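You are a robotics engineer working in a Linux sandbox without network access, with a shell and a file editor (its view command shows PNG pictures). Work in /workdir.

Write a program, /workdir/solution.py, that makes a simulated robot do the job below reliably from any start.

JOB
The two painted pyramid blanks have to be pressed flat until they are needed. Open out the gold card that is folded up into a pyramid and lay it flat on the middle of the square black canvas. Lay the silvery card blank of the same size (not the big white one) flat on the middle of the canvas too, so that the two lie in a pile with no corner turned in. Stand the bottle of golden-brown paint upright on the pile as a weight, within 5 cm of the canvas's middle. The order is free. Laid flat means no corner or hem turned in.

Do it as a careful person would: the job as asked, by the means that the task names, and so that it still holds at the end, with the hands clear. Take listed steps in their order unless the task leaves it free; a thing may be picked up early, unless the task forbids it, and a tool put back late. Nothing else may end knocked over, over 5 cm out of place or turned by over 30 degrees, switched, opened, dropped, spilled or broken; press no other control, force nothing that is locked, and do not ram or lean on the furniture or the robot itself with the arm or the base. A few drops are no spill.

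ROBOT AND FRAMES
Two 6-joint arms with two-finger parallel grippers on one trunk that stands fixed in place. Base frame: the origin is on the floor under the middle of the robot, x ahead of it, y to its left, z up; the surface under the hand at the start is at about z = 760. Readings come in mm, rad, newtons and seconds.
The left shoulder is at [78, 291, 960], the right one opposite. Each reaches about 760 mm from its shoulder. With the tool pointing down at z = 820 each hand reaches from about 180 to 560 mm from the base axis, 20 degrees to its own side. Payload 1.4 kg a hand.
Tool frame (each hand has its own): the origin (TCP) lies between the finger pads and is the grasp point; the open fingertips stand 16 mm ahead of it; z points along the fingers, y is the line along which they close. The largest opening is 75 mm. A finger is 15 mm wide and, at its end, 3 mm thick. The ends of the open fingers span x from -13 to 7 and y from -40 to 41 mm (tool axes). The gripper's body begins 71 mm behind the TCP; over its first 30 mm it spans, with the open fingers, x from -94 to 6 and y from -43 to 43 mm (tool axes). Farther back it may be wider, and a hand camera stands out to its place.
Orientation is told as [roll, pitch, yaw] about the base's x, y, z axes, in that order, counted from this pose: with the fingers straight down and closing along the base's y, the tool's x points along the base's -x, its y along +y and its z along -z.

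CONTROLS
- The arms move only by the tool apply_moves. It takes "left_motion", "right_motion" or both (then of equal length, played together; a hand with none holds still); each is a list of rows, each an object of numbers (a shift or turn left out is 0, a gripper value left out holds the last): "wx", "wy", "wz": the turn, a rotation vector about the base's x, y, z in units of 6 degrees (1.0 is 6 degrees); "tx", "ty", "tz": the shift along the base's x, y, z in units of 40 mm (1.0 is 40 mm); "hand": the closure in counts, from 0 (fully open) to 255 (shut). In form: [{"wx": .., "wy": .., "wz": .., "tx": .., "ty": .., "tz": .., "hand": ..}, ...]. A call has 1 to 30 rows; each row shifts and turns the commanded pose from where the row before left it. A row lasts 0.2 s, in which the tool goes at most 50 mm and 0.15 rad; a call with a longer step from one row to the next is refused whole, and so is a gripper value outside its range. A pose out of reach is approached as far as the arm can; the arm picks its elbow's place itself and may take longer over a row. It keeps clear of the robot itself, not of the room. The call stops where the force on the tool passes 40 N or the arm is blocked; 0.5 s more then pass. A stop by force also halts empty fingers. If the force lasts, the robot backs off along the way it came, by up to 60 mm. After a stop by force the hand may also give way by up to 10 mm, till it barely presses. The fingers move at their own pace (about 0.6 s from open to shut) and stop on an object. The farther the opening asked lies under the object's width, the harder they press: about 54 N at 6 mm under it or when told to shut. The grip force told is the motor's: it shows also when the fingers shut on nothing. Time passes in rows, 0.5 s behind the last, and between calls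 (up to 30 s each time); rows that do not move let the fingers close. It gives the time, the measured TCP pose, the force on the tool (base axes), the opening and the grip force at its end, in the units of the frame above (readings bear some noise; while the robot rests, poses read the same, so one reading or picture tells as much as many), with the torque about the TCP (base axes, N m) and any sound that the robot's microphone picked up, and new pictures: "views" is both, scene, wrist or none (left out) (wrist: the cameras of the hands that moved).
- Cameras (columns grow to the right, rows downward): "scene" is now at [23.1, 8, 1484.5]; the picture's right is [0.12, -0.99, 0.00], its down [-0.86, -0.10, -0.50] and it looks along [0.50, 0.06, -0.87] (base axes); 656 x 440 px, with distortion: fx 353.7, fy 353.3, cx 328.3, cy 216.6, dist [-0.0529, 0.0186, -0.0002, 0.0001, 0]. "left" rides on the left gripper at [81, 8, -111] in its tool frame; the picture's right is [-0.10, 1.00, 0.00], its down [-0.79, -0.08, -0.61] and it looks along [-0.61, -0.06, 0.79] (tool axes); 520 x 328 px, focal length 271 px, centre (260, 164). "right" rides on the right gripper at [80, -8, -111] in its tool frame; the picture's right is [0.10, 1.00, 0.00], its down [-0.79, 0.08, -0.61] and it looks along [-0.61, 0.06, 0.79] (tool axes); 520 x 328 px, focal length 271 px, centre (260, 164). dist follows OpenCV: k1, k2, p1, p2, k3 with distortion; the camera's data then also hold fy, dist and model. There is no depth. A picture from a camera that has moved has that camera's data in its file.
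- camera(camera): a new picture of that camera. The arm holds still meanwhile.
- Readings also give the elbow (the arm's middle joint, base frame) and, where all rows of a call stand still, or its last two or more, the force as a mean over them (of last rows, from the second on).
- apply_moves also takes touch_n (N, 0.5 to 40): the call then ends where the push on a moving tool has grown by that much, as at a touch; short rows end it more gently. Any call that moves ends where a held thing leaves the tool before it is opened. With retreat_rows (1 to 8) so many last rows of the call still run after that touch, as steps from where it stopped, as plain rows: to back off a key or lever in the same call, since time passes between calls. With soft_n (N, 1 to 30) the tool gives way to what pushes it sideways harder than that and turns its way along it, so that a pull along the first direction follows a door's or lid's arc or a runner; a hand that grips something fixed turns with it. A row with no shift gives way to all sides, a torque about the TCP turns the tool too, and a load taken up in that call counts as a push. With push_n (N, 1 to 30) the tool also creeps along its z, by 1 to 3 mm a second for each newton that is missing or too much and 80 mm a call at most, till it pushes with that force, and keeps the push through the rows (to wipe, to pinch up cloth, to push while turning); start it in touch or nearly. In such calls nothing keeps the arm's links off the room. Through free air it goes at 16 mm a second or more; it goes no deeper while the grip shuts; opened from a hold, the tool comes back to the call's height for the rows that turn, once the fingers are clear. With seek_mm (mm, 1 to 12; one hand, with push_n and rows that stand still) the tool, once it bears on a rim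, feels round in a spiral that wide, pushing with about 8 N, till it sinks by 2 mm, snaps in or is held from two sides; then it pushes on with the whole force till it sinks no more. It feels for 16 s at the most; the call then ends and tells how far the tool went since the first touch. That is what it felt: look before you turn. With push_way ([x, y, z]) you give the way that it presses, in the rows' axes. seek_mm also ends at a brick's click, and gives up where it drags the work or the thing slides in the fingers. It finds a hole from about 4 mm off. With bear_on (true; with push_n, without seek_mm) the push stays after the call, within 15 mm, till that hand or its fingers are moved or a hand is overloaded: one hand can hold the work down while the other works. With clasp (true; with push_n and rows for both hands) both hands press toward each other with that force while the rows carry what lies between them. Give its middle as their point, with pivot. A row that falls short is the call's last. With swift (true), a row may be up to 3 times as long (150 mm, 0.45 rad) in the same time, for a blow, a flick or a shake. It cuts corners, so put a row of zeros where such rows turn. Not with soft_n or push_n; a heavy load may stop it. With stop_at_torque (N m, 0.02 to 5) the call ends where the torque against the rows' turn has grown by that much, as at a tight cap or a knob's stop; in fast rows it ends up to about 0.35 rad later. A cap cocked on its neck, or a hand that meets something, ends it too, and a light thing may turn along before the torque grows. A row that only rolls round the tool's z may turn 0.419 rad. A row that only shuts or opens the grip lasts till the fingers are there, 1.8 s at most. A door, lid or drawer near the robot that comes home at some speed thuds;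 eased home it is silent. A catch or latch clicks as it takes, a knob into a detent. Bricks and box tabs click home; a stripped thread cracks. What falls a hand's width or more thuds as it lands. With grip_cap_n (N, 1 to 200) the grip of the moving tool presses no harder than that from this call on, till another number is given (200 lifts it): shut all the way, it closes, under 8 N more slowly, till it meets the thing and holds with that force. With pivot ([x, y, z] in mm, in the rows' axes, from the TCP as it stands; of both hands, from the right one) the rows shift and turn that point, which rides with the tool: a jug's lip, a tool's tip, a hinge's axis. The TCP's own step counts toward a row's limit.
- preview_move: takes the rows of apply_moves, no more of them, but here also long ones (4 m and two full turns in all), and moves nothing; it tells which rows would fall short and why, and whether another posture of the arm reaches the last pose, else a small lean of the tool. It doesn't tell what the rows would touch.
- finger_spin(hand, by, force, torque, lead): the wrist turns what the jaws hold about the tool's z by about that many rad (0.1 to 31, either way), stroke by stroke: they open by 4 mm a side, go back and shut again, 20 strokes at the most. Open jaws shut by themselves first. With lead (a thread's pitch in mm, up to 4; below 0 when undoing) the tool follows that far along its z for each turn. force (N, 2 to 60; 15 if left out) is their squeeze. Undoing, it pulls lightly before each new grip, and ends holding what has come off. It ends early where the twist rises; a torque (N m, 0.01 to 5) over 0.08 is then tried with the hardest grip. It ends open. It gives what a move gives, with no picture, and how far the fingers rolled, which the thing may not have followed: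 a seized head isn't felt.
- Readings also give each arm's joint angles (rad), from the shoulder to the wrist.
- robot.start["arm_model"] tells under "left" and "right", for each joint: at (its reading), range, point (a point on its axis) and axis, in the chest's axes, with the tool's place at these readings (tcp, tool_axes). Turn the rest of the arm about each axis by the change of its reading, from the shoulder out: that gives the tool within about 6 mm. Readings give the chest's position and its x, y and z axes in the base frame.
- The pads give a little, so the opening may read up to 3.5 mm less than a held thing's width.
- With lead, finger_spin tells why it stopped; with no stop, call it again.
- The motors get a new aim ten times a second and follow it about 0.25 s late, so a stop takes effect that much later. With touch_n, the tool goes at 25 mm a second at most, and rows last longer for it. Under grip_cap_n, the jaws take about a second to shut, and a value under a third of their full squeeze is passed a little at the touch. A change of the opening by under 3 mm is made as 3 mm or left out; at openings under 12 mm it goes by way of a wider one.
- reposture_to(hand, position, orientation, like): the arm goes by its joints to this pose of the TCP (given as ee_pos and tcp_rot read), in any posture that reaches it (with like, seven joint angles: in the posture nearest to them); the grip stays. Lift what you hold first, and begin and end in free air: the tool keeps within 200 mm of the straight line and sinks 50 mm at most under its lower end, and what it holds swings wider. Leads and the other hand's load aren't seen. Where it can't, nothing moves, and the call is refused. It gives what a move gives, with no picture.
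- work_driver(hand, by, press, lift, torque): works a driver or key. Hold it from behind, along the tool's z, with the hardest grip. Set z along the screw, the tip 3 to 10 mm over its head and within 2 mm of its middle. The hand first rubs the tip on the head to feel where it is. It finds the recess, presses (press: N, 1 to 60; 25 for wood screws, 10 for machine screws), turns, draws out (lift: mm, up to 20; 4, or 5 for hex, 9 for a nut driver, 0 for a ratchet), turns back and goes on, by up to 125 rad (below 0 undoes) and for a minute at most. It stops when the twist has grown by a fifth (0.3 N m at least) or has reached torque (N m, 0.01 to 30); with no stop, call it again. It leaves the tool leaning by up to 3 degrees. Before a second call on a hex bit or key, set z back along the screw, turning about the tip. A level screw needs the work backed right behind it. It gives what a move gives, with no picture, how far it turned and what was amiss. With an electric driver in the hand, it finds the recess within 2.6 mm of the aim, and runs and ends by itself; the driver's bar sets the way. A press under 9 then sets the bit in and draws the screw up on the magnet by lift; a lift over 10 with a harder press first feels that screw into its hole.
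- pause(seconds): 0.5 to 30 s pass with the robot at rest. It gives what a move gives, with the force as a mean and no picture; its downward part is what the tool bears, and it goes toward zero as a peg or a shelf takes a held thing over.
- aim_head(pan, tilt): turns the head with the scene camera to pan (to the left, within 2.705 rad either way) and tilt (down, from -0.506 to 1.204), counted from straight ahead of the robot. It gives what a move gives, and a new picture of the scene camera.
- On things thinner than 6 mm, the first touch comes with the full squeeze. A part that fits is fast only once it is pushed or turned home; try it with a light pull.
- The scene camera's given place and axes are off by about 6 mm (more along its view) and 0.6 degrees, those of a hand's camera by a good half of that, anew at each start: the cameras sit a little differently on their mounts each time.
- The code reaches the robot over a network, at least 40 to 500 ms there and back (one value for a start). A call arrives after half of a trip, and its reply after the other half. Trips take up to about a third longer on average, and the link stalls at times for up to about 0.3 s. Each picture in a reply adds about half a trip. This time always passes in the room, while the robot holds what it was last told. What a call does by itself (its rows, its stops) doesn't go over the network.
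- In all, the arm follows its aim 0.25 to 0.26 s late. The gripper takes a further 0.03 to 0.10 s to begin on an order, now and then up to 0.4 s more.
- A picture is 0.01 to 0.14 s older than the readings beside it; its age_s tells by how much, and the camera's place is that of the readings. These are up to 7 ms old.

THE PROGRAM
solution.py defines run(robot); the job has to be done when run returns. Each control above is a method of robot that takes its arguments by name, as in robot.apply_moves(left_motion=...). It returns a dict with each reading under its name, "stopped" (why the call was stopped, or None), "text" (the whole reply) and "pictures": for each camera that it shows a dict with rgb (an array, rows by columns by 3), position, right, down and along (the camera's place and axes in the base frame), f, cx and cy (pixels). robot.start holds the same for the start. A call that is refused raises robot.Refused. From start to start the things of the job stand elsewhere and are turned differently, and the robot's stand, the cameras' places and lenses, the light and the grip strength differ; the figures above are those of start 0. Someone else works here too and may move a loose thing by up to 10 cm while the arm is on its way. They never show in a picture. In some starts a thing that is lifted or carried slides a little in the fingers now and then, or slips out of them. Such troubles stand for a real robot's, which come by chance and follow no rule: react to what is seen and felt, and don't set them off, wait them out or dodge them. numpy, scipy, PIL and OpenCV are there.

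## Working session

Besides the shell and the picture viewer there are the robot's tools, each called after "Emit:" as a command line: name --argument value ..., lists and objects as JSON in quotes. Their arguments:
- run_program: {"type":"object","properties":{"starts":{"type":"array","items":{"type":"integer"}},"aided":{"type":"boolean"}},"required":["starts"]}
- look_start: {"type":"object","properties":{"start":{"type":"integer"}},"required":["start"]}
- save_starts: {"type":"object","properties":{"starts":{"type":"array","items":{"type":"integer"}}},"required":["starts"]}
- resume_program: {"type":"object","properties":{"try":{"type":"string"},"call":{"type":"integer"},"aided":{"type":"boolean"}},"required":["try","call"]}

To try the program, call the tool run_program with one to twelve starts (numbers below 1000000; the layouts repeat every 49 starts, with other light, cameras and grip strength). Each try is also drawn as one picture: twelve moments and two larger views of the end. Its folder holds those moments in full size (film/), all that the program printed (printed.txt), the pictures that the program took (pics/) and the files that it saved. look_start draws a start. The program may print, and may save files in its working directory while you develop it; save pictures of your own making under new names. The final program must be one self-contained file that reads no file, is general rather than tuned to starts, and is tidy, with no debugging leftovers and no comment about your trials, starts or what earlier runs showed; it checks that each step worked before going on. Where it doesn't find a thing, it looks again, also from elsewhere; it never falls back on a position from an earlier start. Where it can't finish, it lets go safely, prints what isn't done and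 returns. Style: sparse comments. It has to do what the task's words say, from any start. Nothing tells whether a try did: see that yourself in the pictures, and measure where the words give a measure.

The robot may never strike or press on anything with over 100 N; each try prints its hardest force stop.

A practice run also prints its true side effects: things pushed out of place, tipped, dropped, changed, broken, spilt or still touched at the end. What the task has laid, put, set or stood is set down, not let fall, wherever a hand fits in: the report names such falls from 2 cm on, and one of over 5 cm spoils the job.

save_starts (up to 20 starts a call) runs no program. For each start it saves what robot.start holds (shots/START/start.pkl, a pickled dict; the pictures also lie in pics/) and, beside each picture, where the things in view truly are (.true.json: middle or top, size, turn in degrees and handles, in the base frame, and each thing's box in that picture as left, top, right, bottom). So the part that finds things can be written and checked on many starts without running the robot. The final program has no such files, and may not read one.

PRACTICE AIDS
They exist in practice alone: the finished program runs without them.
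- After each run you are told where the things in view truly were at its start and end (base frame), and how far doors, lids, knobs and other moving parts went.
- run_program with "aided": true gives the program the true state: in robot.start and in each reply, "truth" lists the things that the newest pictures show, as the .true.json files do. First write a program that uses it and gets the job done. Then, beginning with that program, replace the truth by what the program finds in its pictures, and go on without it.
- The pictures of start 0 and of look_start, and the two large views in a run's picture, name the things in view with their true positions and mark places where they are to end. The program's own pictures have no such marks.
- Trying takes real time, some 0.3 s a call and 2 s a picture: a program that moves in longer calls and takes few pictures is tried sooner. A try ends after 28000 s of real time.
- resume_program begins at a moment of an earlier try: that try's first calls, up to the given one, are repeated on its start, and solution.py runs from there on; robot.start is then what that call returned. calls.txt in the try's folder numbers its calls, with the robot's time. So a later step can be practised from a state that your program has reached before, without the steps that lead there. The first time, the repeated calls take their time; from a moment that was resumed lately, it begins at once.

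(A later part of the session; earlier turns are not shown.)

```bash
cd /workdir && cat src/e_job.py | head -400
```

```text
from d_plan import *

TRAVEL_Z = 945.0
SCOOP_OPENING = 30.0
SCOOP_TIP = np.array([5, -SCOOP_OPENING / 2 - 1.5, 16])
SCOOP_ROLLS = (90, 95, 86)
PAD = np.array([-4.0, 0.0, 7.0])
SHUT_FINGERS = np.array([[6, 0, 20], [6, -48, -71], [6, 48, -71]], float)
STILL = np.zeros(3)
PEEK = TRACE = lambda *words: None  #dev


class Job:
    def __init__(self, robot):
        self.robot, self.body = robot, Body(robot)
        self.left, self.right = self.body.left, self.body.right
        self.mount, self.last, self.felt_table, self.slack = {}, None, TABLE_Z + 4, 14.0
        self.scoop_rolls = cycle(SCOOP_ROLLS)

    # Moving and feeling

    def must(self, done):
        if not done:
            raise Trouble("a move was stopped")

    def other(self, arm):
        return self.right if arm is self.left else self.left

    def travel(self, goals, **options):
        """Goes up, over and down to the poses."""
        paths = {}
        for arm, (p, R) in goals.items():
            rises = (arm.line(top, step=25) for top in arm.points_over(arm.pose()[0], TRAVEL_Z))
            path = next(filter(None, rises), [arm.q])
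            for top in arm.points_over(p, TRAVEL_Z):
                q = arm.solve(top, R)
                descent = q is not None and arm.line(p, q=q)
                if descent:
                    paths[arm] = path + arm.swing(q, path[-1]) + descent
                    break
            else:
                raise Trouble("a place is out of reach")
        self.must(self.body.play(paths, **options))

    def rest_pose(self, arm, back=0):
        side = 1 if arm is self.left else -1
        return np.array([260 - back, side * 470, 1050]), tool(side * 35, 15)

    def height(self, arm):
        return arm.measured(self.body.reply)[0][2]

    def touch_down(self, arm, press, **options):
        """Lowers the hand till it stops sinking, and leaves it told to go deeper by press."""
        lag = np.inf
        for _ in range(24):
            before = self.height(arm)
            self.body.shift(arm, -7 * UP, step=7.5)
            level = self.height(arm)
            held = level - arm.pose()[0][2] - lag
            if before - level < 2.5 and held > 6:
                break
            lag = min(lag, level - arm.pose()[0][2])
        else:
            raise Trouble("no surface is felt")
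        self.body.shift(arm, (held - press) * UP, step=5, rest=1, **options)
        for _ in range(3):
            if self.height(arm) > level + 0.8:
                self.body.shift(arm, -2 * UP, rest=1, **options)
        TRACE("touch", arm.side, "tip z", round(level + 16 * arm.pose()[1][2, 2]), "lag", round(lag), "held", round(held), "now", round(self.height(arm) - level, 1))  #dev
        return level

    def creep(self, arm, way, level):
        """Slides a fingertip over the table in short steps, easing off where it sticks and sinking where it floats."""
        def behind():
            return (arm.pose()[0] - arm.measured(self.body.reply)[0]) @ way / np.linalg.norm(way)

        steps, usual = int(np.linalg.norm(way) / 6) + 1, behind()
        log = []  #dev
        for _ in range(steps):
            rise = 2.0 if behind() > usual + 4.5 else -1.5 if self.height(arm) > level + 0.8 else 0.0
            self.must(self.body.shift(arm, way / steps + rise * UP, step=4))
            log.append("%.0f/%.1f/%.0f" % (behind() - usual, self.height(arm) - level, np.linalg.norm(self.body.reply["right_contact_force"])))  #dev
        TRACE("creep", *log)  #dev

    # Looking

    def survey(self):
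        """Clears the hands away and finds the things, if need be with the head turned elsewhere."""
        for back, pan, tilt in ((0, 0.0, 0.95), (60, -0.25, 0.85), (60, 0.25, 1.05)):
            self.travel({arm: self.rest_pose(arm, back) for arm in (self.left, self.right)})
            self.robot.aim_head(pan=pan, tilt=tilt)
            scene = self.look()
            if not scene.missing():
                self.last = scene
                return scene
        raise Trouble("not found: " + ", ".join(scene.missing()))

    def look(self):
        return Scene(self.robot.camera(camera="scene")["pictures"]["scene"], self.last)

    def hand_view(self, arm):
        return View(self.body.reply["pictures"][arm.side], arm.measured(self.body.reply)[1] @ self.mount.get(arm, STILL))

    def lower_finger(self, arm, behind=0.0):
        """The point of the lower finger's tip that the hand's camera sees."""
        p, R = arm.measured(self.body.reply)
        return p + R @ [5, -self.body.opening(arm) / 2 - 1.5, 16 - behind]

    def learn_mount(self, arm):
        """Finds how the hand's camera sits from where the lower fingertip shows."""
        view, tip = View(self.body.reply["pictures"][arm.side]), self.lower_finger(arm)
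        pixel = find_fingertip(view, tip, self.lower_finger(arm, 40))
        if pixel is not None:
            ray = view.ray(pixel)
            seen = view.origin + ray * np.linalg.norm(tip - view.origin) / np.linalg.norm(ray)
            self.mount[arm] = (tip - seen) @ arm.measured(self.body.reply)[1]
        TRACE("mount", np.round(self.mount.get(arm, 0), 1))  #dev

    # Drawing the silver blank onto the canvas, with the pyramid riding on it

    def approach(self, corner, crease):
        return crease + np.clip(wrap(self.right.bearing(corner) - crease), -18, 18)

    def room_needed(self, scene, corner, crease):
        """The least shift of the silver blank that lets a finger get at its corner past the canvas."""
        rim = to_points(complex(*corner[:2]) + Carry.RIM * np.exp(1j * np.radians(crease)))

        def cost(shift):
            lane = corner + shift - np.outer(np.arange(0, 61, 10), heading(self.approach(corner + shift, crease)))
            blocked = max(scene.on_canvas(lane).max() + 16, 0)
            reach = flat_distance(corner + shift, self.right.points[0])
            if not shift.any():
                return 1000 * (blocked + max(reach - 675, 0))
            return (np.linalg.norm(shift) + 20 * blocked + 3 * max(scene.on_canvas(rim + shift).max() + 10, 0)
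                    + shortfall(scene.free_space(rim + shift).min(), 15)
                    + 2 * max(reach - 650, 0))

        return min(grid(np.arange(-40, 111, 10.0), np.arange(-100, 101, 10.0), [0]), key=cost)

    def fetch_cards(self, scene):
        body = self.body
        corner, crease = scene.on_silver(-CARD_HALF, -CARD_HALF), wrap(scene.silver[2] + 45)
        room = self.room_needed(scene, corner, crease)
        az = self.approach(corner + room, crease)
        carry = Carry(scene, self.right, corner + room, crease, az)
        TRACE("room", room.round(), "az", round(az), "bottle gap", round(carry.bottle_gap), (carry.turns[::6] + crease).round(), carry.report)  #dev
        if carry.bottle_gap < 25 and self.move_bottle_aside(scene, carry.swept):
            return
        self.pin_silver(scene, room)
        pixel = self.hover_at_corner(corner + room, crease, self.scoop_stance(corner + room, az), not room.any())
        try:
            level = self.scoop_corner(pixel, crease, az)
            self.must(body.shift(self.left, 50 * UP))
            self.travel({self.left: self.rest_pose(self.left)})
            self.draw_silver(scene, carry, level + 20)
        finally:
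            body.shift(self.right, 2 * UP, hand=counts(16), rest=3)
            body.shift(self.right, -40 * heading(azimuth(self.right.pose()[1][:, 2])) + 4 * UP, step=10)

    def pin_silver(self, scene, room):
        """Pins the blank with the left hand; if room is needed before its corner, both hands draw it back."""
        spots = {self.left: scene.on_silver(-70, 64)}
        if room.any():
            spots[self.right] = scene.on_silver(-66, -66)
        goals = {}
        for arm, spot in spots.items():
            points = [spot + 60 * UP, spot, spot + room + 12 * heading(scene.silver[2]), spot + room + 60 * UP]
            options = [(arm.bearing(spot), tilt, 90) for tilt in (40, 46, 52, 58)]
            R = choose_stance(scene, arm, self.other(arm), points, options)
            goals[arm] = spot - 16 * R[:, 2] + 42 * UP, R
        self.travel(goals, hand=SHUT)
        for arm in spots:
            level = self.touch_down(arm, 8)
        if room.any():
            self.felt_table = level + 16 * self.right.pose()[1][2, 2] + TABLE_Z - spots[self.right][2]
            self.must(self.body.play({arm: arm.line(arm.pose()[0] + room, step=8) for arm in spots}))
            self.body.shift(self.right, 45 * UP)

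    def scoop_stance(self, corner, az):
        """The steeper the finger, the lower is its tip's upper edge, which has to pass under the corner."""
        roll, tip = next(self.scoop_rolls), at_height(corner + 32 * heading(az), TABLE_Z)
        stances = [tool(az, tilt, roll) for tilt in (42, 45, 48, 51, CARRY_TILT)]
        return next((R for R in stances if self.right.solve(tip - R @ SCOOP_TIP, R) is not None), stances[-1])

    def hover_at_corner(self, corner, crease, R, from_afar):
        """Holds the open right hand over the blank's corner; gives the corner's pixel in the hand's picture."""
        arm, corner = self.right, corner + (self.felt_table - TABLE_Z) * UP
        hover = corner - R @ SCOOP_TIP - 25 * heading(azimuth(R[:, 2])) + 32 * UP
        options = dict(hand=counts(SCOOP_OPENING), rest=2, views="wrist")
        if from_afar:
            self.travel({arm: (hover, R)}, **options)
        else:
            self.must(self.body.slide(arm, hover, R, **options))
        self.learn_mount(arm)
        pixel = find_corner(self.hand_view(arm), corner, crease)
        if pixel is None:
            raise Trouble("the silver card's corner is not where it was")
        TRACE("hover corner", (self.hand_view(arm).hit(pixel, corner[2] + 2) - corner).round())  #dev
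        return pixel

    def scoop_corner(self, pixel, crease, az):
        """Slides the right hand's lower finger under the corner and shuts; gives the hand's height on the table."""
        body, arm, view = self.body, self.right, self.hand_view(self.right)
        ahead, aside = heading(az), heading(az + 90)
        miss = view.hit(pixel, self.felt_table + 3) - self.lower_finger(arm)
        for attempt in range(4):
            body.shift(arm, at_height(miss - 15 * ahead + 5.5 * aside, -5 if attempt == 0 else 0), step=8)
            level = self.touch_down(arm, 4, views="wrist")
            finger, close = self.lower_finger(arm), self.hand_view(arm)
            self.felt_table, corner = finger[2], view.hit(pixel, finger[2] + 2)
            seen = find_corner(close, corner, crease)
            if seen is not None and flat_distance(close.hit(seen, corner[2]), corner) < 18:
                view, pixel, corner = close, seen, close.hit(seen, corner[2])
            miss = corner - finger
            TRACE("miss ahead %.1f aside %.1f" % (miss @ ahead, miss @ aside), view is close)  #dev
            if 5 < miss @ ahead < 26 and abs(miss @ aside + 5.5) < 3:
                break
            body.shift(arm, 22 * UP, step=10)
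        else:
            raise Trouble("the finger did not come to the silver card's corner")
        self.creep(arm, (miss @ ahead + 9) * ahead, level)
        self.must(body.shift(arm, 5 * ahead + 3 * UP, step=4))
        (p, steep), flat = arm.pose(), tool(az, CARRY_TILT, 90)
        turned = (steep - flat) @ SCOOP_TIP
        self.must(body.slide(arm, p + turned + 9 * ahead + 3 * UP, flat, step=6))
        body.shift(arm, 4 * UP, hand=SHUT, rest=4)
        TRACE("grip", body.opening(arm))  #dev
        if not self.holds_card():
            raise Trouble("the silver card's corner was missed")
        return level + turned[2]

    def holds_card(self):
        return 0.15 < self.body.opening(self.right) < 6

    def draw_silver(self, scene, carry, z):
        body, arm = self.body, self.right
        bottle = find_bottle(View(self.robot.camera(camera="scene")["pictures"]["scene"]), scene.bottle[2])
        if bottle is not None and 25 < flat_distance(bottle, scene.bottle) < 130:
            raise Trouble("the bottle has been moved")
        self.must(body.slide(arm, at_height(arm.pose()[0], z), step=8))
        p, R = arm.pose()
        path = [arm.q]
        for grip, turn in zip(carry.grips, carry.turns):
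            path += arm.line(p + grip - carry.grips[0], rot_z(turn) @ R, 16, path[-1]) or []
        cut = CUT.pop() if CUT else 1  #dev
        path = path[:int(len(path) * cut)]  #dev
        drawn = body.play({arm: path}, rest=1)
        drawn = drawn and cut == 1  #dev
        for blank in (scene.silver, scene.gold):
            blank[2] += wrap(azimuth(arm.pose()[1][:, 2]) - azimuth(R[:, 2]))
        TRACE("carried", body.opening(arm))  #dev
        if not drawn or not self.holds_card():
            raise Trouble("the silver card was not brought all the way")
        scene = self.look()
        if scene.silver is not None and 8 < np.linalg.norm(scene.miss(scene.silver)) < 60:
            body.shift(arm, scene.miss(scene.silver), step=8)

    # Pressing and sliding the cards

    def finger_on(self, scene, arm, spot, press, way=STILL):
        """Presses the shut fingers down on a spot of the cards, in a stance that can slide it the given way."""
        body, side = self.body, 1 if arm is self.right else -1
        options = [(arm.bearing(spot) + side * turn, tilt, side * roll)
                   for tilt in (30, 40, 20) for turn in (20, 40, 0, -20, 65, 90) for roll in (90, -90)]
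        low = at_height(spot, scene.surface(spot) - 10)
        R = choose_stance(scene, arm, self.other(arm), [spot + 60 * UP, low, low + way], options)
        over = spot + 30 * UP - 16 * R[:, 2]
        lookouts = [at_height(over + 45 * R[:, 0] - back * R[:, 2], CANVAS_Z + 165) for back in (120, 60, 0)]
        lookout = next((point for point in lookouts if arm.solve(point, R) is not None), over + 60 * UP)
        self.travel({arm: (lookout, R)}, hand=SHUT, rest=2, views="wrist")
        shift = cards_shift(self.hand_view(arm), scene.pile(), spot, lookout + SHUT_FINGERS @ R.T)
        TRACE("gold shift", arm.side, "stance", round(azimuth(R[:, 2]) - arm.bearing(spot)), round(np.degrees(np.arccos(-R[2, 2]))), None if shift is None else shift.round(), round(MATCH[-1], 2))  #dev
        if shift is None or np.linalg.norm(shift) > 50:
            raise Trouble("the cards are not where they were")
        over += at_height(shift, 0)
        self.must(body.play({arm: arm.line(at_height(over, max(over[2], CANVAS_Z + 125)))}))
        self.must(body.slide(arm, over))
        self.must(body.slide(arm, at_height(over, scene.surface(spot) + 28 - 16 * R[2, 2]), step=7))
        self.touch_down(arm, press)

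    def slide_by(self, scene, arm, spot, way):
        self.finger_on(scene, arm, spot, 7, way)
        start = arm.measured(self.body.reply)[0]
        self.must(self.body.shift(arm, way, step=6))
        TRACE("slid", way.round(), (arm.measured(self.body.reply)[0] - start).round())  #dev

    def open_gold(self, scene):
        """A press on its middle face, just behind the apex, spreads the pyramid."""
        self.finger_on(scene, self.left, scene.on_gold(180, 18), 8)

    def slide_gold(self, scene, way):
        """Slides the gold blank, and with it the silver one unless that is pinned."""
        spots = np.array([scene.on_gold(az, radius) for az in range(60, 301, 20) for radius in range(30, 111, 10)])
        margin = np.min([on_blank(scene.gold, spots), scene.on_canvas(spots), scene.on_canvas(spots + way)], 0)
        merit = 3 * np.minimum(margin, 28) - np.linalg.norm(spots - scene.on_gold(180, 40), axis=1)
        self.slide_by(scene, self.left, spots[merit.argmax()], way)

    def bare_silver(self, scene, way, gold_way=STILL):
        """The spot of the silver blank that stays best on the canvas and beside the gold one, and by how much."""
        spots = np.array([scene.on_silver(x, y) for x, y in grid(*[np.arange(-96, 97, 8)] * 2)])
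        margin = np.min([on_blank(scene.silver, spots), scene.on_canvas(spots), scene.on_canvas(spots + way)]
                        + [-on_blank(scene.gold, spots - share * gold_way) for share in (0, 0.5, 1)], 0)
        return spots[margin.argmax()], margin.max()

    # The bottle

    def bottle_stances(self, scene, goal):
        """The right hand's orientations for taking the bottle and for setting it down at the goal."""
        def stance(foot, tilt):
            cap, az = foot + CAP_Z * UP, self.right.bearing(foot)
            options = [(az + turn, tilt, 0) for turn in (0, 15, -15, 30, -30, 45, 60)]
            return choose_stance(scene, self.right, self.left, [cap + 45 * UP, cap + 20 * heading(az)], options, 0)

        for tilt in (30, 38, 46, 54, 60, 64, 68, 72, 76):
            try:
                return stance(scene.bottle, tilt), stance(goal, tilt)
            except Trouble:
                continue
        raise Trouble("the bottle is out of reach")

    def take_bottle(self, foot, R):
        """Nears the bottle's cap look by look and grips it; gives where the hand found the bottle's foot."""
        body, arm = self.body, self.right
        self.travel({arm: (foot + CAP_Z * UP - R @ PAD - 140 * R[:, 2], R)}, hand=0, rest=2, views="wrist")
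        if arm not in self.mount:
            self.learn_mount(arm)
        for doubt, short in ((20, 65), (12, 25), (8, 0), (6, 0), (6, 0)):
            shift = cap_shift(self.hand_view(arm), foot, doubt)
            if shift is None or np.linalg.norm(shift) > 3 * doubt:
                raise Trouble("the bottle is not where it was")
            foot = foot + shift
            miss = foot + CAP_Z * UP - R @ PAD - short * R[:, 2] - arm.measured(body.reply)[0]
            TRACE("bottle tilt", round(np.degrees(np.arccos(-R[2, 2]))), "miss", (miss @ R).round(), round(MATCH[-1], 2))  #dev
            if np.linalg.norm(miss) < 3.5:
                break
            self.must(body.shift(arm, miss, step=10 + short / 8, rest=2, views="wrist"))
        body.grip(arm, SHUT, rest=4)
        TRACE("cap", body.opening(arm))  #dev
        if not self.holds_bottle():
            raise Trouble("the bottle's cap was missed")
        return foot

    def holds_bottle(self):
        return 28 < self.body.opening(self.right) < 42 and self.body.reply["right_finger_force"] > 5

    def bottle_route(self, scene, goal):
        """Places for the bottle's foot: close over the table and the pile, and round other things."""
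        shares = np.linspace(0, 1, 25)[:, None]
        straight = scene.bottle + shares * (goal - scene.bottle)
        bow = np.sin(np.pi * shares) * heading(azimuth(goal - scene.bottle) + 90)
        for width in (0, 30, -30, 60, -60, 100, -100):
            feet = straight + width * bow
            free = scene.free_space(feet)
            if free.min() >= min(BOTTLE_RADIUS + 10, free[0] - 5, free[-1] - 5):
                feet[:, 2] = np.interp(scene.on_canvas(feet), (-110, -70), (TABLE_Z, CANVAS_Z + 5)) + 18
                return feet
        return np.array([at_height(foot, CLUTTER_TOP + 16) for foot in straight])

    def move_bottle(self, scene, goal):
        body, arm = self.body, self.right
        first, final = self.bottle_stances(scene, goal)
        feet = self.bottle_route(scene, goal)
        try:
            shift = at_height(self.take_bottle(scene.bottle, first) - scene.bottle, 0)
            offset = arm.measured(body.reply)[0] - scene.bottle
            lifted = body.slide(arm, feet[0] + offset, step=8, rest=1) and self.holds_bottle()
            sag, path = np.clip(arm.pose()[0][2] - self.height(arm), 0, 14), [arm.q]
            for share, foot in zip(np.linspace(0, 1, len(feet)), feet):
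                R = rot(share * rotvec(final @ first.T)) @ first
                path += arm.line(foot + offset + sag * UP - share * shift / 2, R, 20, path[-1]) or []
            carried = lifted and body.play({arm: path})
            TRACE("bottle over", body.opening(arm), "sag", round(sag), round(arm.pose()[0][2] - self.height(arm)), "true", PEEK(self))  #dev
            if not carried or not self.holds_bottle():
                raise Trouble("the bottle was not brought all the way")
        finally:
            if self.holds_bottle():
                self.touch_down(arm, 3)
                body.grip(arm, counts(48))
            body.grip(arm, 0, rest=2)
            if self.height(arm) < TRAVEL_Z - 20:
                body.shift(arm, -55 * arm.pose()[1][:, 2], step=12)

    def move_bottle_aside(self, scene, busy):
        """Stands the bottle on a free place far from the busy points; False if it has no better place."""
        spots = grid(np.arange(330, 720, 15.0), np.arange(-450, 0, 15.0), [TABLE_Z])
        to_busy = np.linalg.norm(spots[:, None, :2] - busy[:, :2], axis=-1).min(1)
        merit = (2 * np.minimum(to_busy, 140) + 3 * np.minimum(scene.free_space(spots), 75)
                 + 3 * np.minimum(-scene.on_canvas(spots), 75) - 0.2 * np.linalg.norm(spots - scene.bottle, axis=1)
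                 - 3 * np.maximum(np.linalg.norm((spots - self.right.points[0])[:, :2], axis=1) - 620, 0))
        goal = spots[merit.argmax()]
        TRACE("aside to", goal)  #dev
        if flat_distance(goal, scene.bottle) < 25:
            return False
        self.move_bottle(scene, goal)
        return True

    def weigh_down(self, scene):
        """Holds the springy gold blank flat by a face off the bottle's way, and stands the bottle over its apex."""
        coming = azimuth(scene.bottle - scene.middle) - scene.gold[2]
        face = next(az for az in (180, 270, 90) if abs(wrap(az - coming)) > 65)
```

```bash
cd /workdir && sed -n 400,460p src/e_job.py && cat src/d_plan.py && cat src/z_dev.py
```

```text
        face = next(az for az in (180, 270, 90) if abs(wrap(az - coming)) > 65)
        self.finger_on(scene, self.left, scene.on_gold(face, 72), 5)
        self.move_bottle(scene, at_height((scene.gold[:2] + scene.middle[:2]) / 2, CANVAS_Z + 2))

    # The whole job

    def undone(self, scene):
        """What is not as the job asks."""
        checks = {f"the {name} card is not on the canvas's middle": np.linalg.norm(scene.miss(blank)) > self.slack + 14
                  for name, blank in (("gold", scene.gold), ("silver", scene.silver))}
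        checks["the gold card does not lie flat"] = scene.gold[3] > FLAT_HEIGHT
        checks["the bottle does not stand on the canvas's middle"] = flat_distance(scene.bottle, scene.middle) > 38
        return [words for words, failed in checks.items() if failed]

    def next_step(self, scene):
        to_gold, to_silver = scene.miss(scene.gold), scene.miss(scene.silver)
        piled = scene.on_canvas(scene.gold) > 50 and flat_distance(scene.gold, scene.silver) < 80
        if scene.on_canvas(scene.bottle) > -BOTTLE_RADIUS and self.move_bottle_aside(scene, scene.pile().reshape(-1, 3)):
            return
        if np.linalg.norm(to_silver) > 45 and not piled:
            spot, margin = self.bare_silver(scene, to_silver)
            TRACE("bare", (spot - scene.middle).round(), round(margin))  #dev
            return self.slide_by(scene, self.right, spot, to_silver) if margin > 18 else self.fetch_cards(scene)
        if scene.gold[3] > OPEN_HEIGHT:
            return self.open_gold(scene)
        apart = to_gold - to_silver
        spot, margin = self.bare_silver(scene, STILL, apart)
        if np.linalg.norm(apart) > self.slack + 10 and margin > 14:
            TRACE("pin", (spot - scene.middle).round(), round(margin))  #dev
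            self.slack = min(self.slack + 3, 32)
            self.finger_on(scene, self.right, spot, 9)
            return self.slide_gold(scene, apart)
        if np.linalg.norm(to_gold + to_silver) / 2 > self.slack:
            self.slack = min(self.slack + 3, 32)
            return self.slide_gold(scene, (to_gold + to_silver) / 2)
        return self.weigh_down(scene)


def run(robot):
    job, undone, troubles, weighings = Job(robot), ["the things were not found"], 0, 0
    for steps_left in range(20, -1, -1):
        try:
            scene = job.survey()
            undone = job.undone(scene)
            if flat_distance(scene.bottle, scene.middle) < 45:
                weighings += 1
            if not undone or weighings > 2 or not steps_left or troubles > 7:
                break
            job.next_step(scene)
        except (Trouble, robot.Refused) as trouble:
            print("Trouble:", trouble)
            troubles += 1
            if troubles > 9:
                break
            if str(trouble).startswith("not found"): break  #dev
    print("Not done: " + "; ".join(undone) if undone else "Done.")
from c_find import *

HAND_BALLS = np.array([[0, 0, 0], [-15, 0, -35], [-44, 0, -86], [-44, 0, -130], [88, 0, -120], [35, 0, -115],
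                       [-44, 0, -166]], float)
HAND_RADII = np.array([14, 28, 62, 40, 26, 20, 42, 46], float)
CLUTTER_TOP = TABLE_Z + 100
CARRY_TILT = 55.0
CARRY_Z = TABLE_Z + 42
BITE = 20.0


def hand_balls(arm, p, R):
    """Middles of balls that enclose the hand, its camera and the motor that stands out from the wrist."""
    balls = p[..., None, :] + HAND_BALLS @ R.swapaxes(-1, -2)
    wrist = balls[..., -1, :]
    out = np.cross(R[..., 2], np.cross(UP, wrist - arm.points[0]))
    motor = wrist + 75 * out / np.linalg.norm(out, axis=-1, keepdims=True)
    return np.concatenate([balls, motor[..., None, :]], -2)


def beside_or_above(aside, balls, top):
    return (np.hypot(np.maximum(aside, 0), np.maximum(balls[..., 2] - top, 0)) - HAND_RADII).min(-1)


def hand_gaps(scene, balls):
    """A hand's distances from the robot's stand, the bottle and the other things."""
    to_bottle = np.linalg.norm(balls[..., :2] - scene.bottle[:2], axis=-1) - BOTTLE_RADIUS
    return (beside_or_above(balls[..., 0] - STAND_FRONT, balls, STAND_TOP),
            beside_or_above(to_bottle, balls, scene.bottle[2] + 100),
            beside_or_above(scene.free_space(balls), balls, CLUTTER_TOP))


def shortfall(gaps, wanted):
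    return np.maximum(wanted - gaps, 0)


def choose_stance(scene, arm, other, points, options, ahead=16.0):
    """The clearest of the options (az, tilt, roll) with which the hand reaches all points; earlier ones are liked."""
    def cost(index):
        R = tool(*options[index])
        balls = hand_balls(arm, np.array(points) - ahead * R[:, 2], R)
        stand, bottle, clutter = (gaps.min() for gaps in hand_gaps(scene, balls))
        apart = np.linalg.norm(balls[:, :, None] - hand_balls(other, *other.pose()), axis=-1)
        return (5 * shortfall(stand, 25) + shortfall(clutter, 10) / 2 + (2 * shortfall(bottle, 25) if ahead else 0)
                + 2 * shortfall((apart - HAND_RADII - HAND_RADII[:, None]).min(), 20) + 10 * index / len(options))

    for index in sorted(range(len(options)), key=cost):
        R = tool(*options[index])
        q = arm.solve(points[0] - ahead * R[:, 2], R)
        if q is not None and all(arm.line(point - ahead * R[:, 2], q=q) for point in points[1:]):
            return R
    raise Trouble("a place is out of reach")


def to_points(plane, z=0.0):
    return np.stack(np.broadcast_arrays(plane.real, plane.imag, z), -1)


def blank_rim():
    """Points round a blank and their outward normals, from the held corner, with its crease along the real axis."""
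    corners = (np.array([-1 - 1j, 1 - 1j, 0, 1 + 1j, -1 + 1j]) + 1 + 1j) * CARD_HALF * np.exp(-0.25j * np.pi)
    edges = list(zip(corners, np.roll(corners, -1)))
    runs = [np.linspace(a, b, round(abs(b - a) / 21.7), endpoint=False) for a, b in edges]
    rim = np.concatenate(runs)
    normal = -1j * (np.roll(rim, -1) - np.roll(rim, 1))
    return rim, normal / abs(normal)


class Carry:
    """A way to draw the silver blank onto the canvas by a corner, so that no low edge runs against the canvas's side."""

    SHARES = np.linspace(0, 1, 31)
    BLEND = np.maximum(1 - abs(5 * SHARES - np.arange(6)[:, None]), 0)
    RIM, NORMAL = blank_rim()

    def __init__(self, scene, arm, corner, crease, az):
        self.scene, self.arm, self.shoulder = scene, arm, complex(*arm.points[0][:2])
        self.start = complex(*(corner + CREASE * heading(crease))[:2])
        self.crease, self.az = crease, az
        riders = (blank_shape(scene.gold[None], 0.0)[0, :, 1:].reshape(-1, 3) - scene.on_silver(0, 0)) @ rot_z(crease)
        self.outline = np.r_[self.RIM, CREASE + riders[:, 0] + 1j * riders[:, 1]]
        plan = max(map(self.search, range(5)), key=lambda plan: self.merit(plan[None])[0])
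        corners, turns = self.course(plan[None])
        self.turns = turns[0]
        self.grips = to_points(corners[0] + BITE * np.exp(1j * np.radians(az + self.turns)), CARRY_Z)
        self.bottle_gap = self.gaps(corners, turns)[1].min()
        balls, cards = self.sweep(corners, turns)
        self.swept = np.r_[balls.reshape(-1, 3), to_points(cards[..., ::4]).reshape(-1, 3)]
        self.merit(plan[None])  #dev

    def search(self, seed):
        """A good plan: the blank's turn at five stages, and its middle's offsets from the straight way at four."""
        random = np.random.default_rng(seed)
        final = random.uniform(30, 135, (1000, 1)) - self.crease
        turns = final * np.linspace(0.2, 1, 5) ** random.uniform(0.5, 4, (1000, 1))
        turns[:, :4] += random.normal(size=(1000, 1)) * [15, 20, 20, 10]
        offsets = (random.normal(size=(1000, 2, 1)) * [35, 50, 50, 35]).reshape(1000, 8)
        plans = np.c_[turns, offsets]
        for _ in range(30):
            kept = plans[np.argsort(-self.merit(plans))[:30]]
            mixes = random.normal(size=(220, 30)) / np.sqrt(30)
            plans = np.r_[kept, kept[random.integers(8, size=220)] + mixes @ (kept - kept.mean(0))
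                          + random.normal(size=(220, 13))]
        return kept[0]

    def course(self, plans):
        """The held corner's places and the blank's turns along each plan."""
        turns = plans[:, :5] @ self.BLEND[1:]
        goals = complex(*self.scene.canvas[:2]) + APEX_OFFSET * np.exp(1j * np.radians(self.crease - 45 + turns[:, -1:]))
        centres = self.start + self.SHARES * (goals - self.start) + (plans[:, 5:9] + 1j * plans[:, 9:]) @ self.BLEND[1:5]
        return centres - CREASE * np.exp(1j * np.radians(self.crease + turns)), turns

    def sweep(self, corners, turns):
        """Where the hand passes, with its coming and going, and where the cards' rims do."""
        picks = np.r_[0, 0:31:3, 30]
        along = np.r_[-25, np.full(11, BITE), BITE - 45]
        az = self.az + turns[:, picks]
        p = to_points(corners[:, picks] + along * np.exp(1j * np.radians(az)), CARRY_Z - 10)
        R = rot_z(az.ravel()).reshape(*az.shape, 3, 3) @ tool(0, CARRY_TILT, 90)
        ways = np.exp(1j * np.radians(self.crease + turns[:, ::2, None]))
        return hand_balls(self.arm, p, R), corners[:, ::2, None] + ways * self.outline

    def gaps(self, corners, turns):
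        """Distances from the stand, from the bottle, of the hand from other things and of the cards from them."""
        balls, cards = self.sweep(corners, turns)
        stand, bottle, clutter = (gaps.min(1) for gaps in hand_gaps(self.scene, balls))
        brushed = abs(cards - complex(*self.scene.bottle[:2])).min((1, 2)) - BOTTLE_RADIUS
        return stand, np.minimum(bottle, brushed), clutter, self.scene.free_space(to_points(cards)).min(2)

    def merit(self, plans):
        corners, turns = self.course(plans)
        ways = np.exp(1j * np.radians(self.crease + turns))[..., None]
        rim = corners[..., None] + ways * self.RIM
        depth = self.scene.on_canvas(to_points(rim))
        # A low edge rides up the canvas's side only if it meets it aslant, its lifted end first.
        leading = (np.diff(rim, axis=1) * np.conj(ways[:, 1:] * self.NORMAL)).real > 0
        climbing = (depth[:, 1:] > 0) & (depth[:, :-1] <= 0) & leading & (abs(self.RIM) > 70)
        slant = (np.maximum(np.roll(depth, 1, -1), np.roll(depth, -1, -1)) - depth)[:, 1:] / 21.7
        snag = 400 * (climbing * shortfall(slant, 0.5) ** 4).sum((1, 2))
        # The wrist's joints limit how far the fingers can point aside of the arm.
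        reach = abs(corners - self.shoulder)
        aside = wrap(self.az + turns - np.degrees(np.angle(corners - self.shoulder)))
        strain = (shortfall(aside, np.interp(reach, (220, 300, 350), (32, 10, -20)))
                  + shortfall(np.interp(reach, (220, 300, 450, 620, 710), (125, 95, 70, 36, 5)), aside)).max(1)
        way = abs(np.diff(rim[..., ::8], axis=1)).mean(2).sum(1) / 20 + abs(np.diff(turns)).sum(1) / 15
        askew = abs(wrap(self.crease + turns[:, -1] - 35 - self.scene.canvas[2], 90)) / 10
        stand, bottle, clutter, beside = self.gaps(corners, turns)
        crowding = (2 * shortfall(stand, 15) + np.minimum(shortfall(bottle, 35) / 2, 8) + shortfall(clutter, 10) / 10
                    + (shortfall(beside, 30) ** 2).mean(1) / 3)
        self.report = dict(slant=round(100 * np.where(climbing, slant, 1)[0].min()), strain=round(strain[0]), stand=round(stand[0]), clutter=round(clutter[0]), beside=round(beside[0].min()))  #dev
        return -(snag + 3 * strain + way + askew + crowding)
import pickle, copy, time
np.set_printoptions(suppress=True, linewidth=200)
REC, TRUTH, LOG = [], {}, open('log.txt', 'w')
def TRACE(*w):
    print(*w, file=LOG, flush=True)
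    if VERBOSE: print(*w)
def _truth():
    T, o = TRUTH, ''
    try:
        c = np.array(T['black canvas panel']['centre'][:2]); o += f"can {c} "
        for k, n in (('sil', 'top silver blank'), ('gold', 'folded gold pyramid')):
            t = T[n]; C = np.array(t['own_corners'], float)
            m = least_squares(lambda a: np.linalg.norm(C - a, axis=1) - 152.7, np.r_[C.mean(0)[:2], t['top_z'] + 1]).x
            o += f"{k} {(m[:2] - c).round()} c{np.linalg.norm(np.array(t['centre'][:2]) - c):.0f} az {azimuth(C[0] + C[1] - C[2] - C[3]):.0f} top {t['top_z'] - 760:.0f} open {t['lies_open']} "
        w = T.get('big white pyramid blank'); o += f"w {np.array(w['centre'][:2])} " if w else ''
        b = T['gold paint bottle']; o += f"bot {np.array(b['centre'][:2]) - c} z {b['foot_top_z'][0] - 760} tilt {b['tilt']}"
    except KeyError: pass
    return o.replace('. ', ' ').replace('.]', ']')
class Spy:
    def __init__(s, robot): s.robot, s.start, s.Refused, s.n = robot, robot.start, robot.Refused, 0
    def __getattr__(s, name):
        def call(**k):
            r = getattr(s.robot, name)(**k); s.n += 1
            LAST.update(r)
            for t in r.get('truth') or []: TRUTH[t['name']] = t
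            if r.get('stopped') or 'out of reach' in r['text']: TRACE('  STOP call', s.n, r.get('stopped'), r['text'][:160] if not r.get('stopped') else '')
            if r.get('pictures') and name != 'aim_head':
                import sys
                f = sys._getframe(1); names = []
                while f: names.append(f.f_code.co_name); f = f.f_back
                tag = next(n for n in names if n not in ('play', 'slide', 'shift', 'grip', 'travel', 'look'))
                P = {c: {a: (cv2.imencode('.png', v)[1] if a == 'rgb' else v) for a, v in p.items()} for c, p in r['pictures'].items()}
                REC.append((tag, P, copy.deepcopy(TRUTH), {a: v for a, v in LAST.items() if a not in ('pictures', 'truth', 'text')}))
                pickle.dump(REC, open('rec.pkl', 'wb'))
            SPY[0] = s.n
            return r
        return call
def PEEK(job):
    if not TRUTH: return ''
    job.robot.camera(camera='scene'); b = TRUTH['gold paint bottle']
    return f"z {b['foot_top_z'][0] - 760} tilt {b['tilt']} at {np.array(b['centre'][:2]) - TRUTH['black canvas panel']['centre'][:2]}"
SPY, LAST = [0], {}
_look, _run = Job.look, run
def look(self):
    MATCH.clear(); s = _look(self); c = s.canvas if s.canvas is not None else np.zeros(3)
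    f = lambda p: None if p is None else np.r_[p[:2] - c[:2], p[2:]].round().astype(int).tolist()
    TRACE(f'[{SPY[0]}] LOOK can', c.round(), 'sil', f(s.silver), 'gold', f(s.gold), 'bot', f(s.bottle), np.round(MATCH, 2))
    if TRUTH: TRACE('    TRUE', _truth())
    return s
Job.look = look
_print = print
def run(robot):
    global print
    def print(*w, **k):
        if not k and not VERBOSE: _print(*w, file=LOG, flush=True)
        _print(*w, **k)
    for t in robot.start.get('truth') or []: TRUTH[t['name']] = t
    _run(Spy(robot))
VERBOSE = False
CUT = None
```

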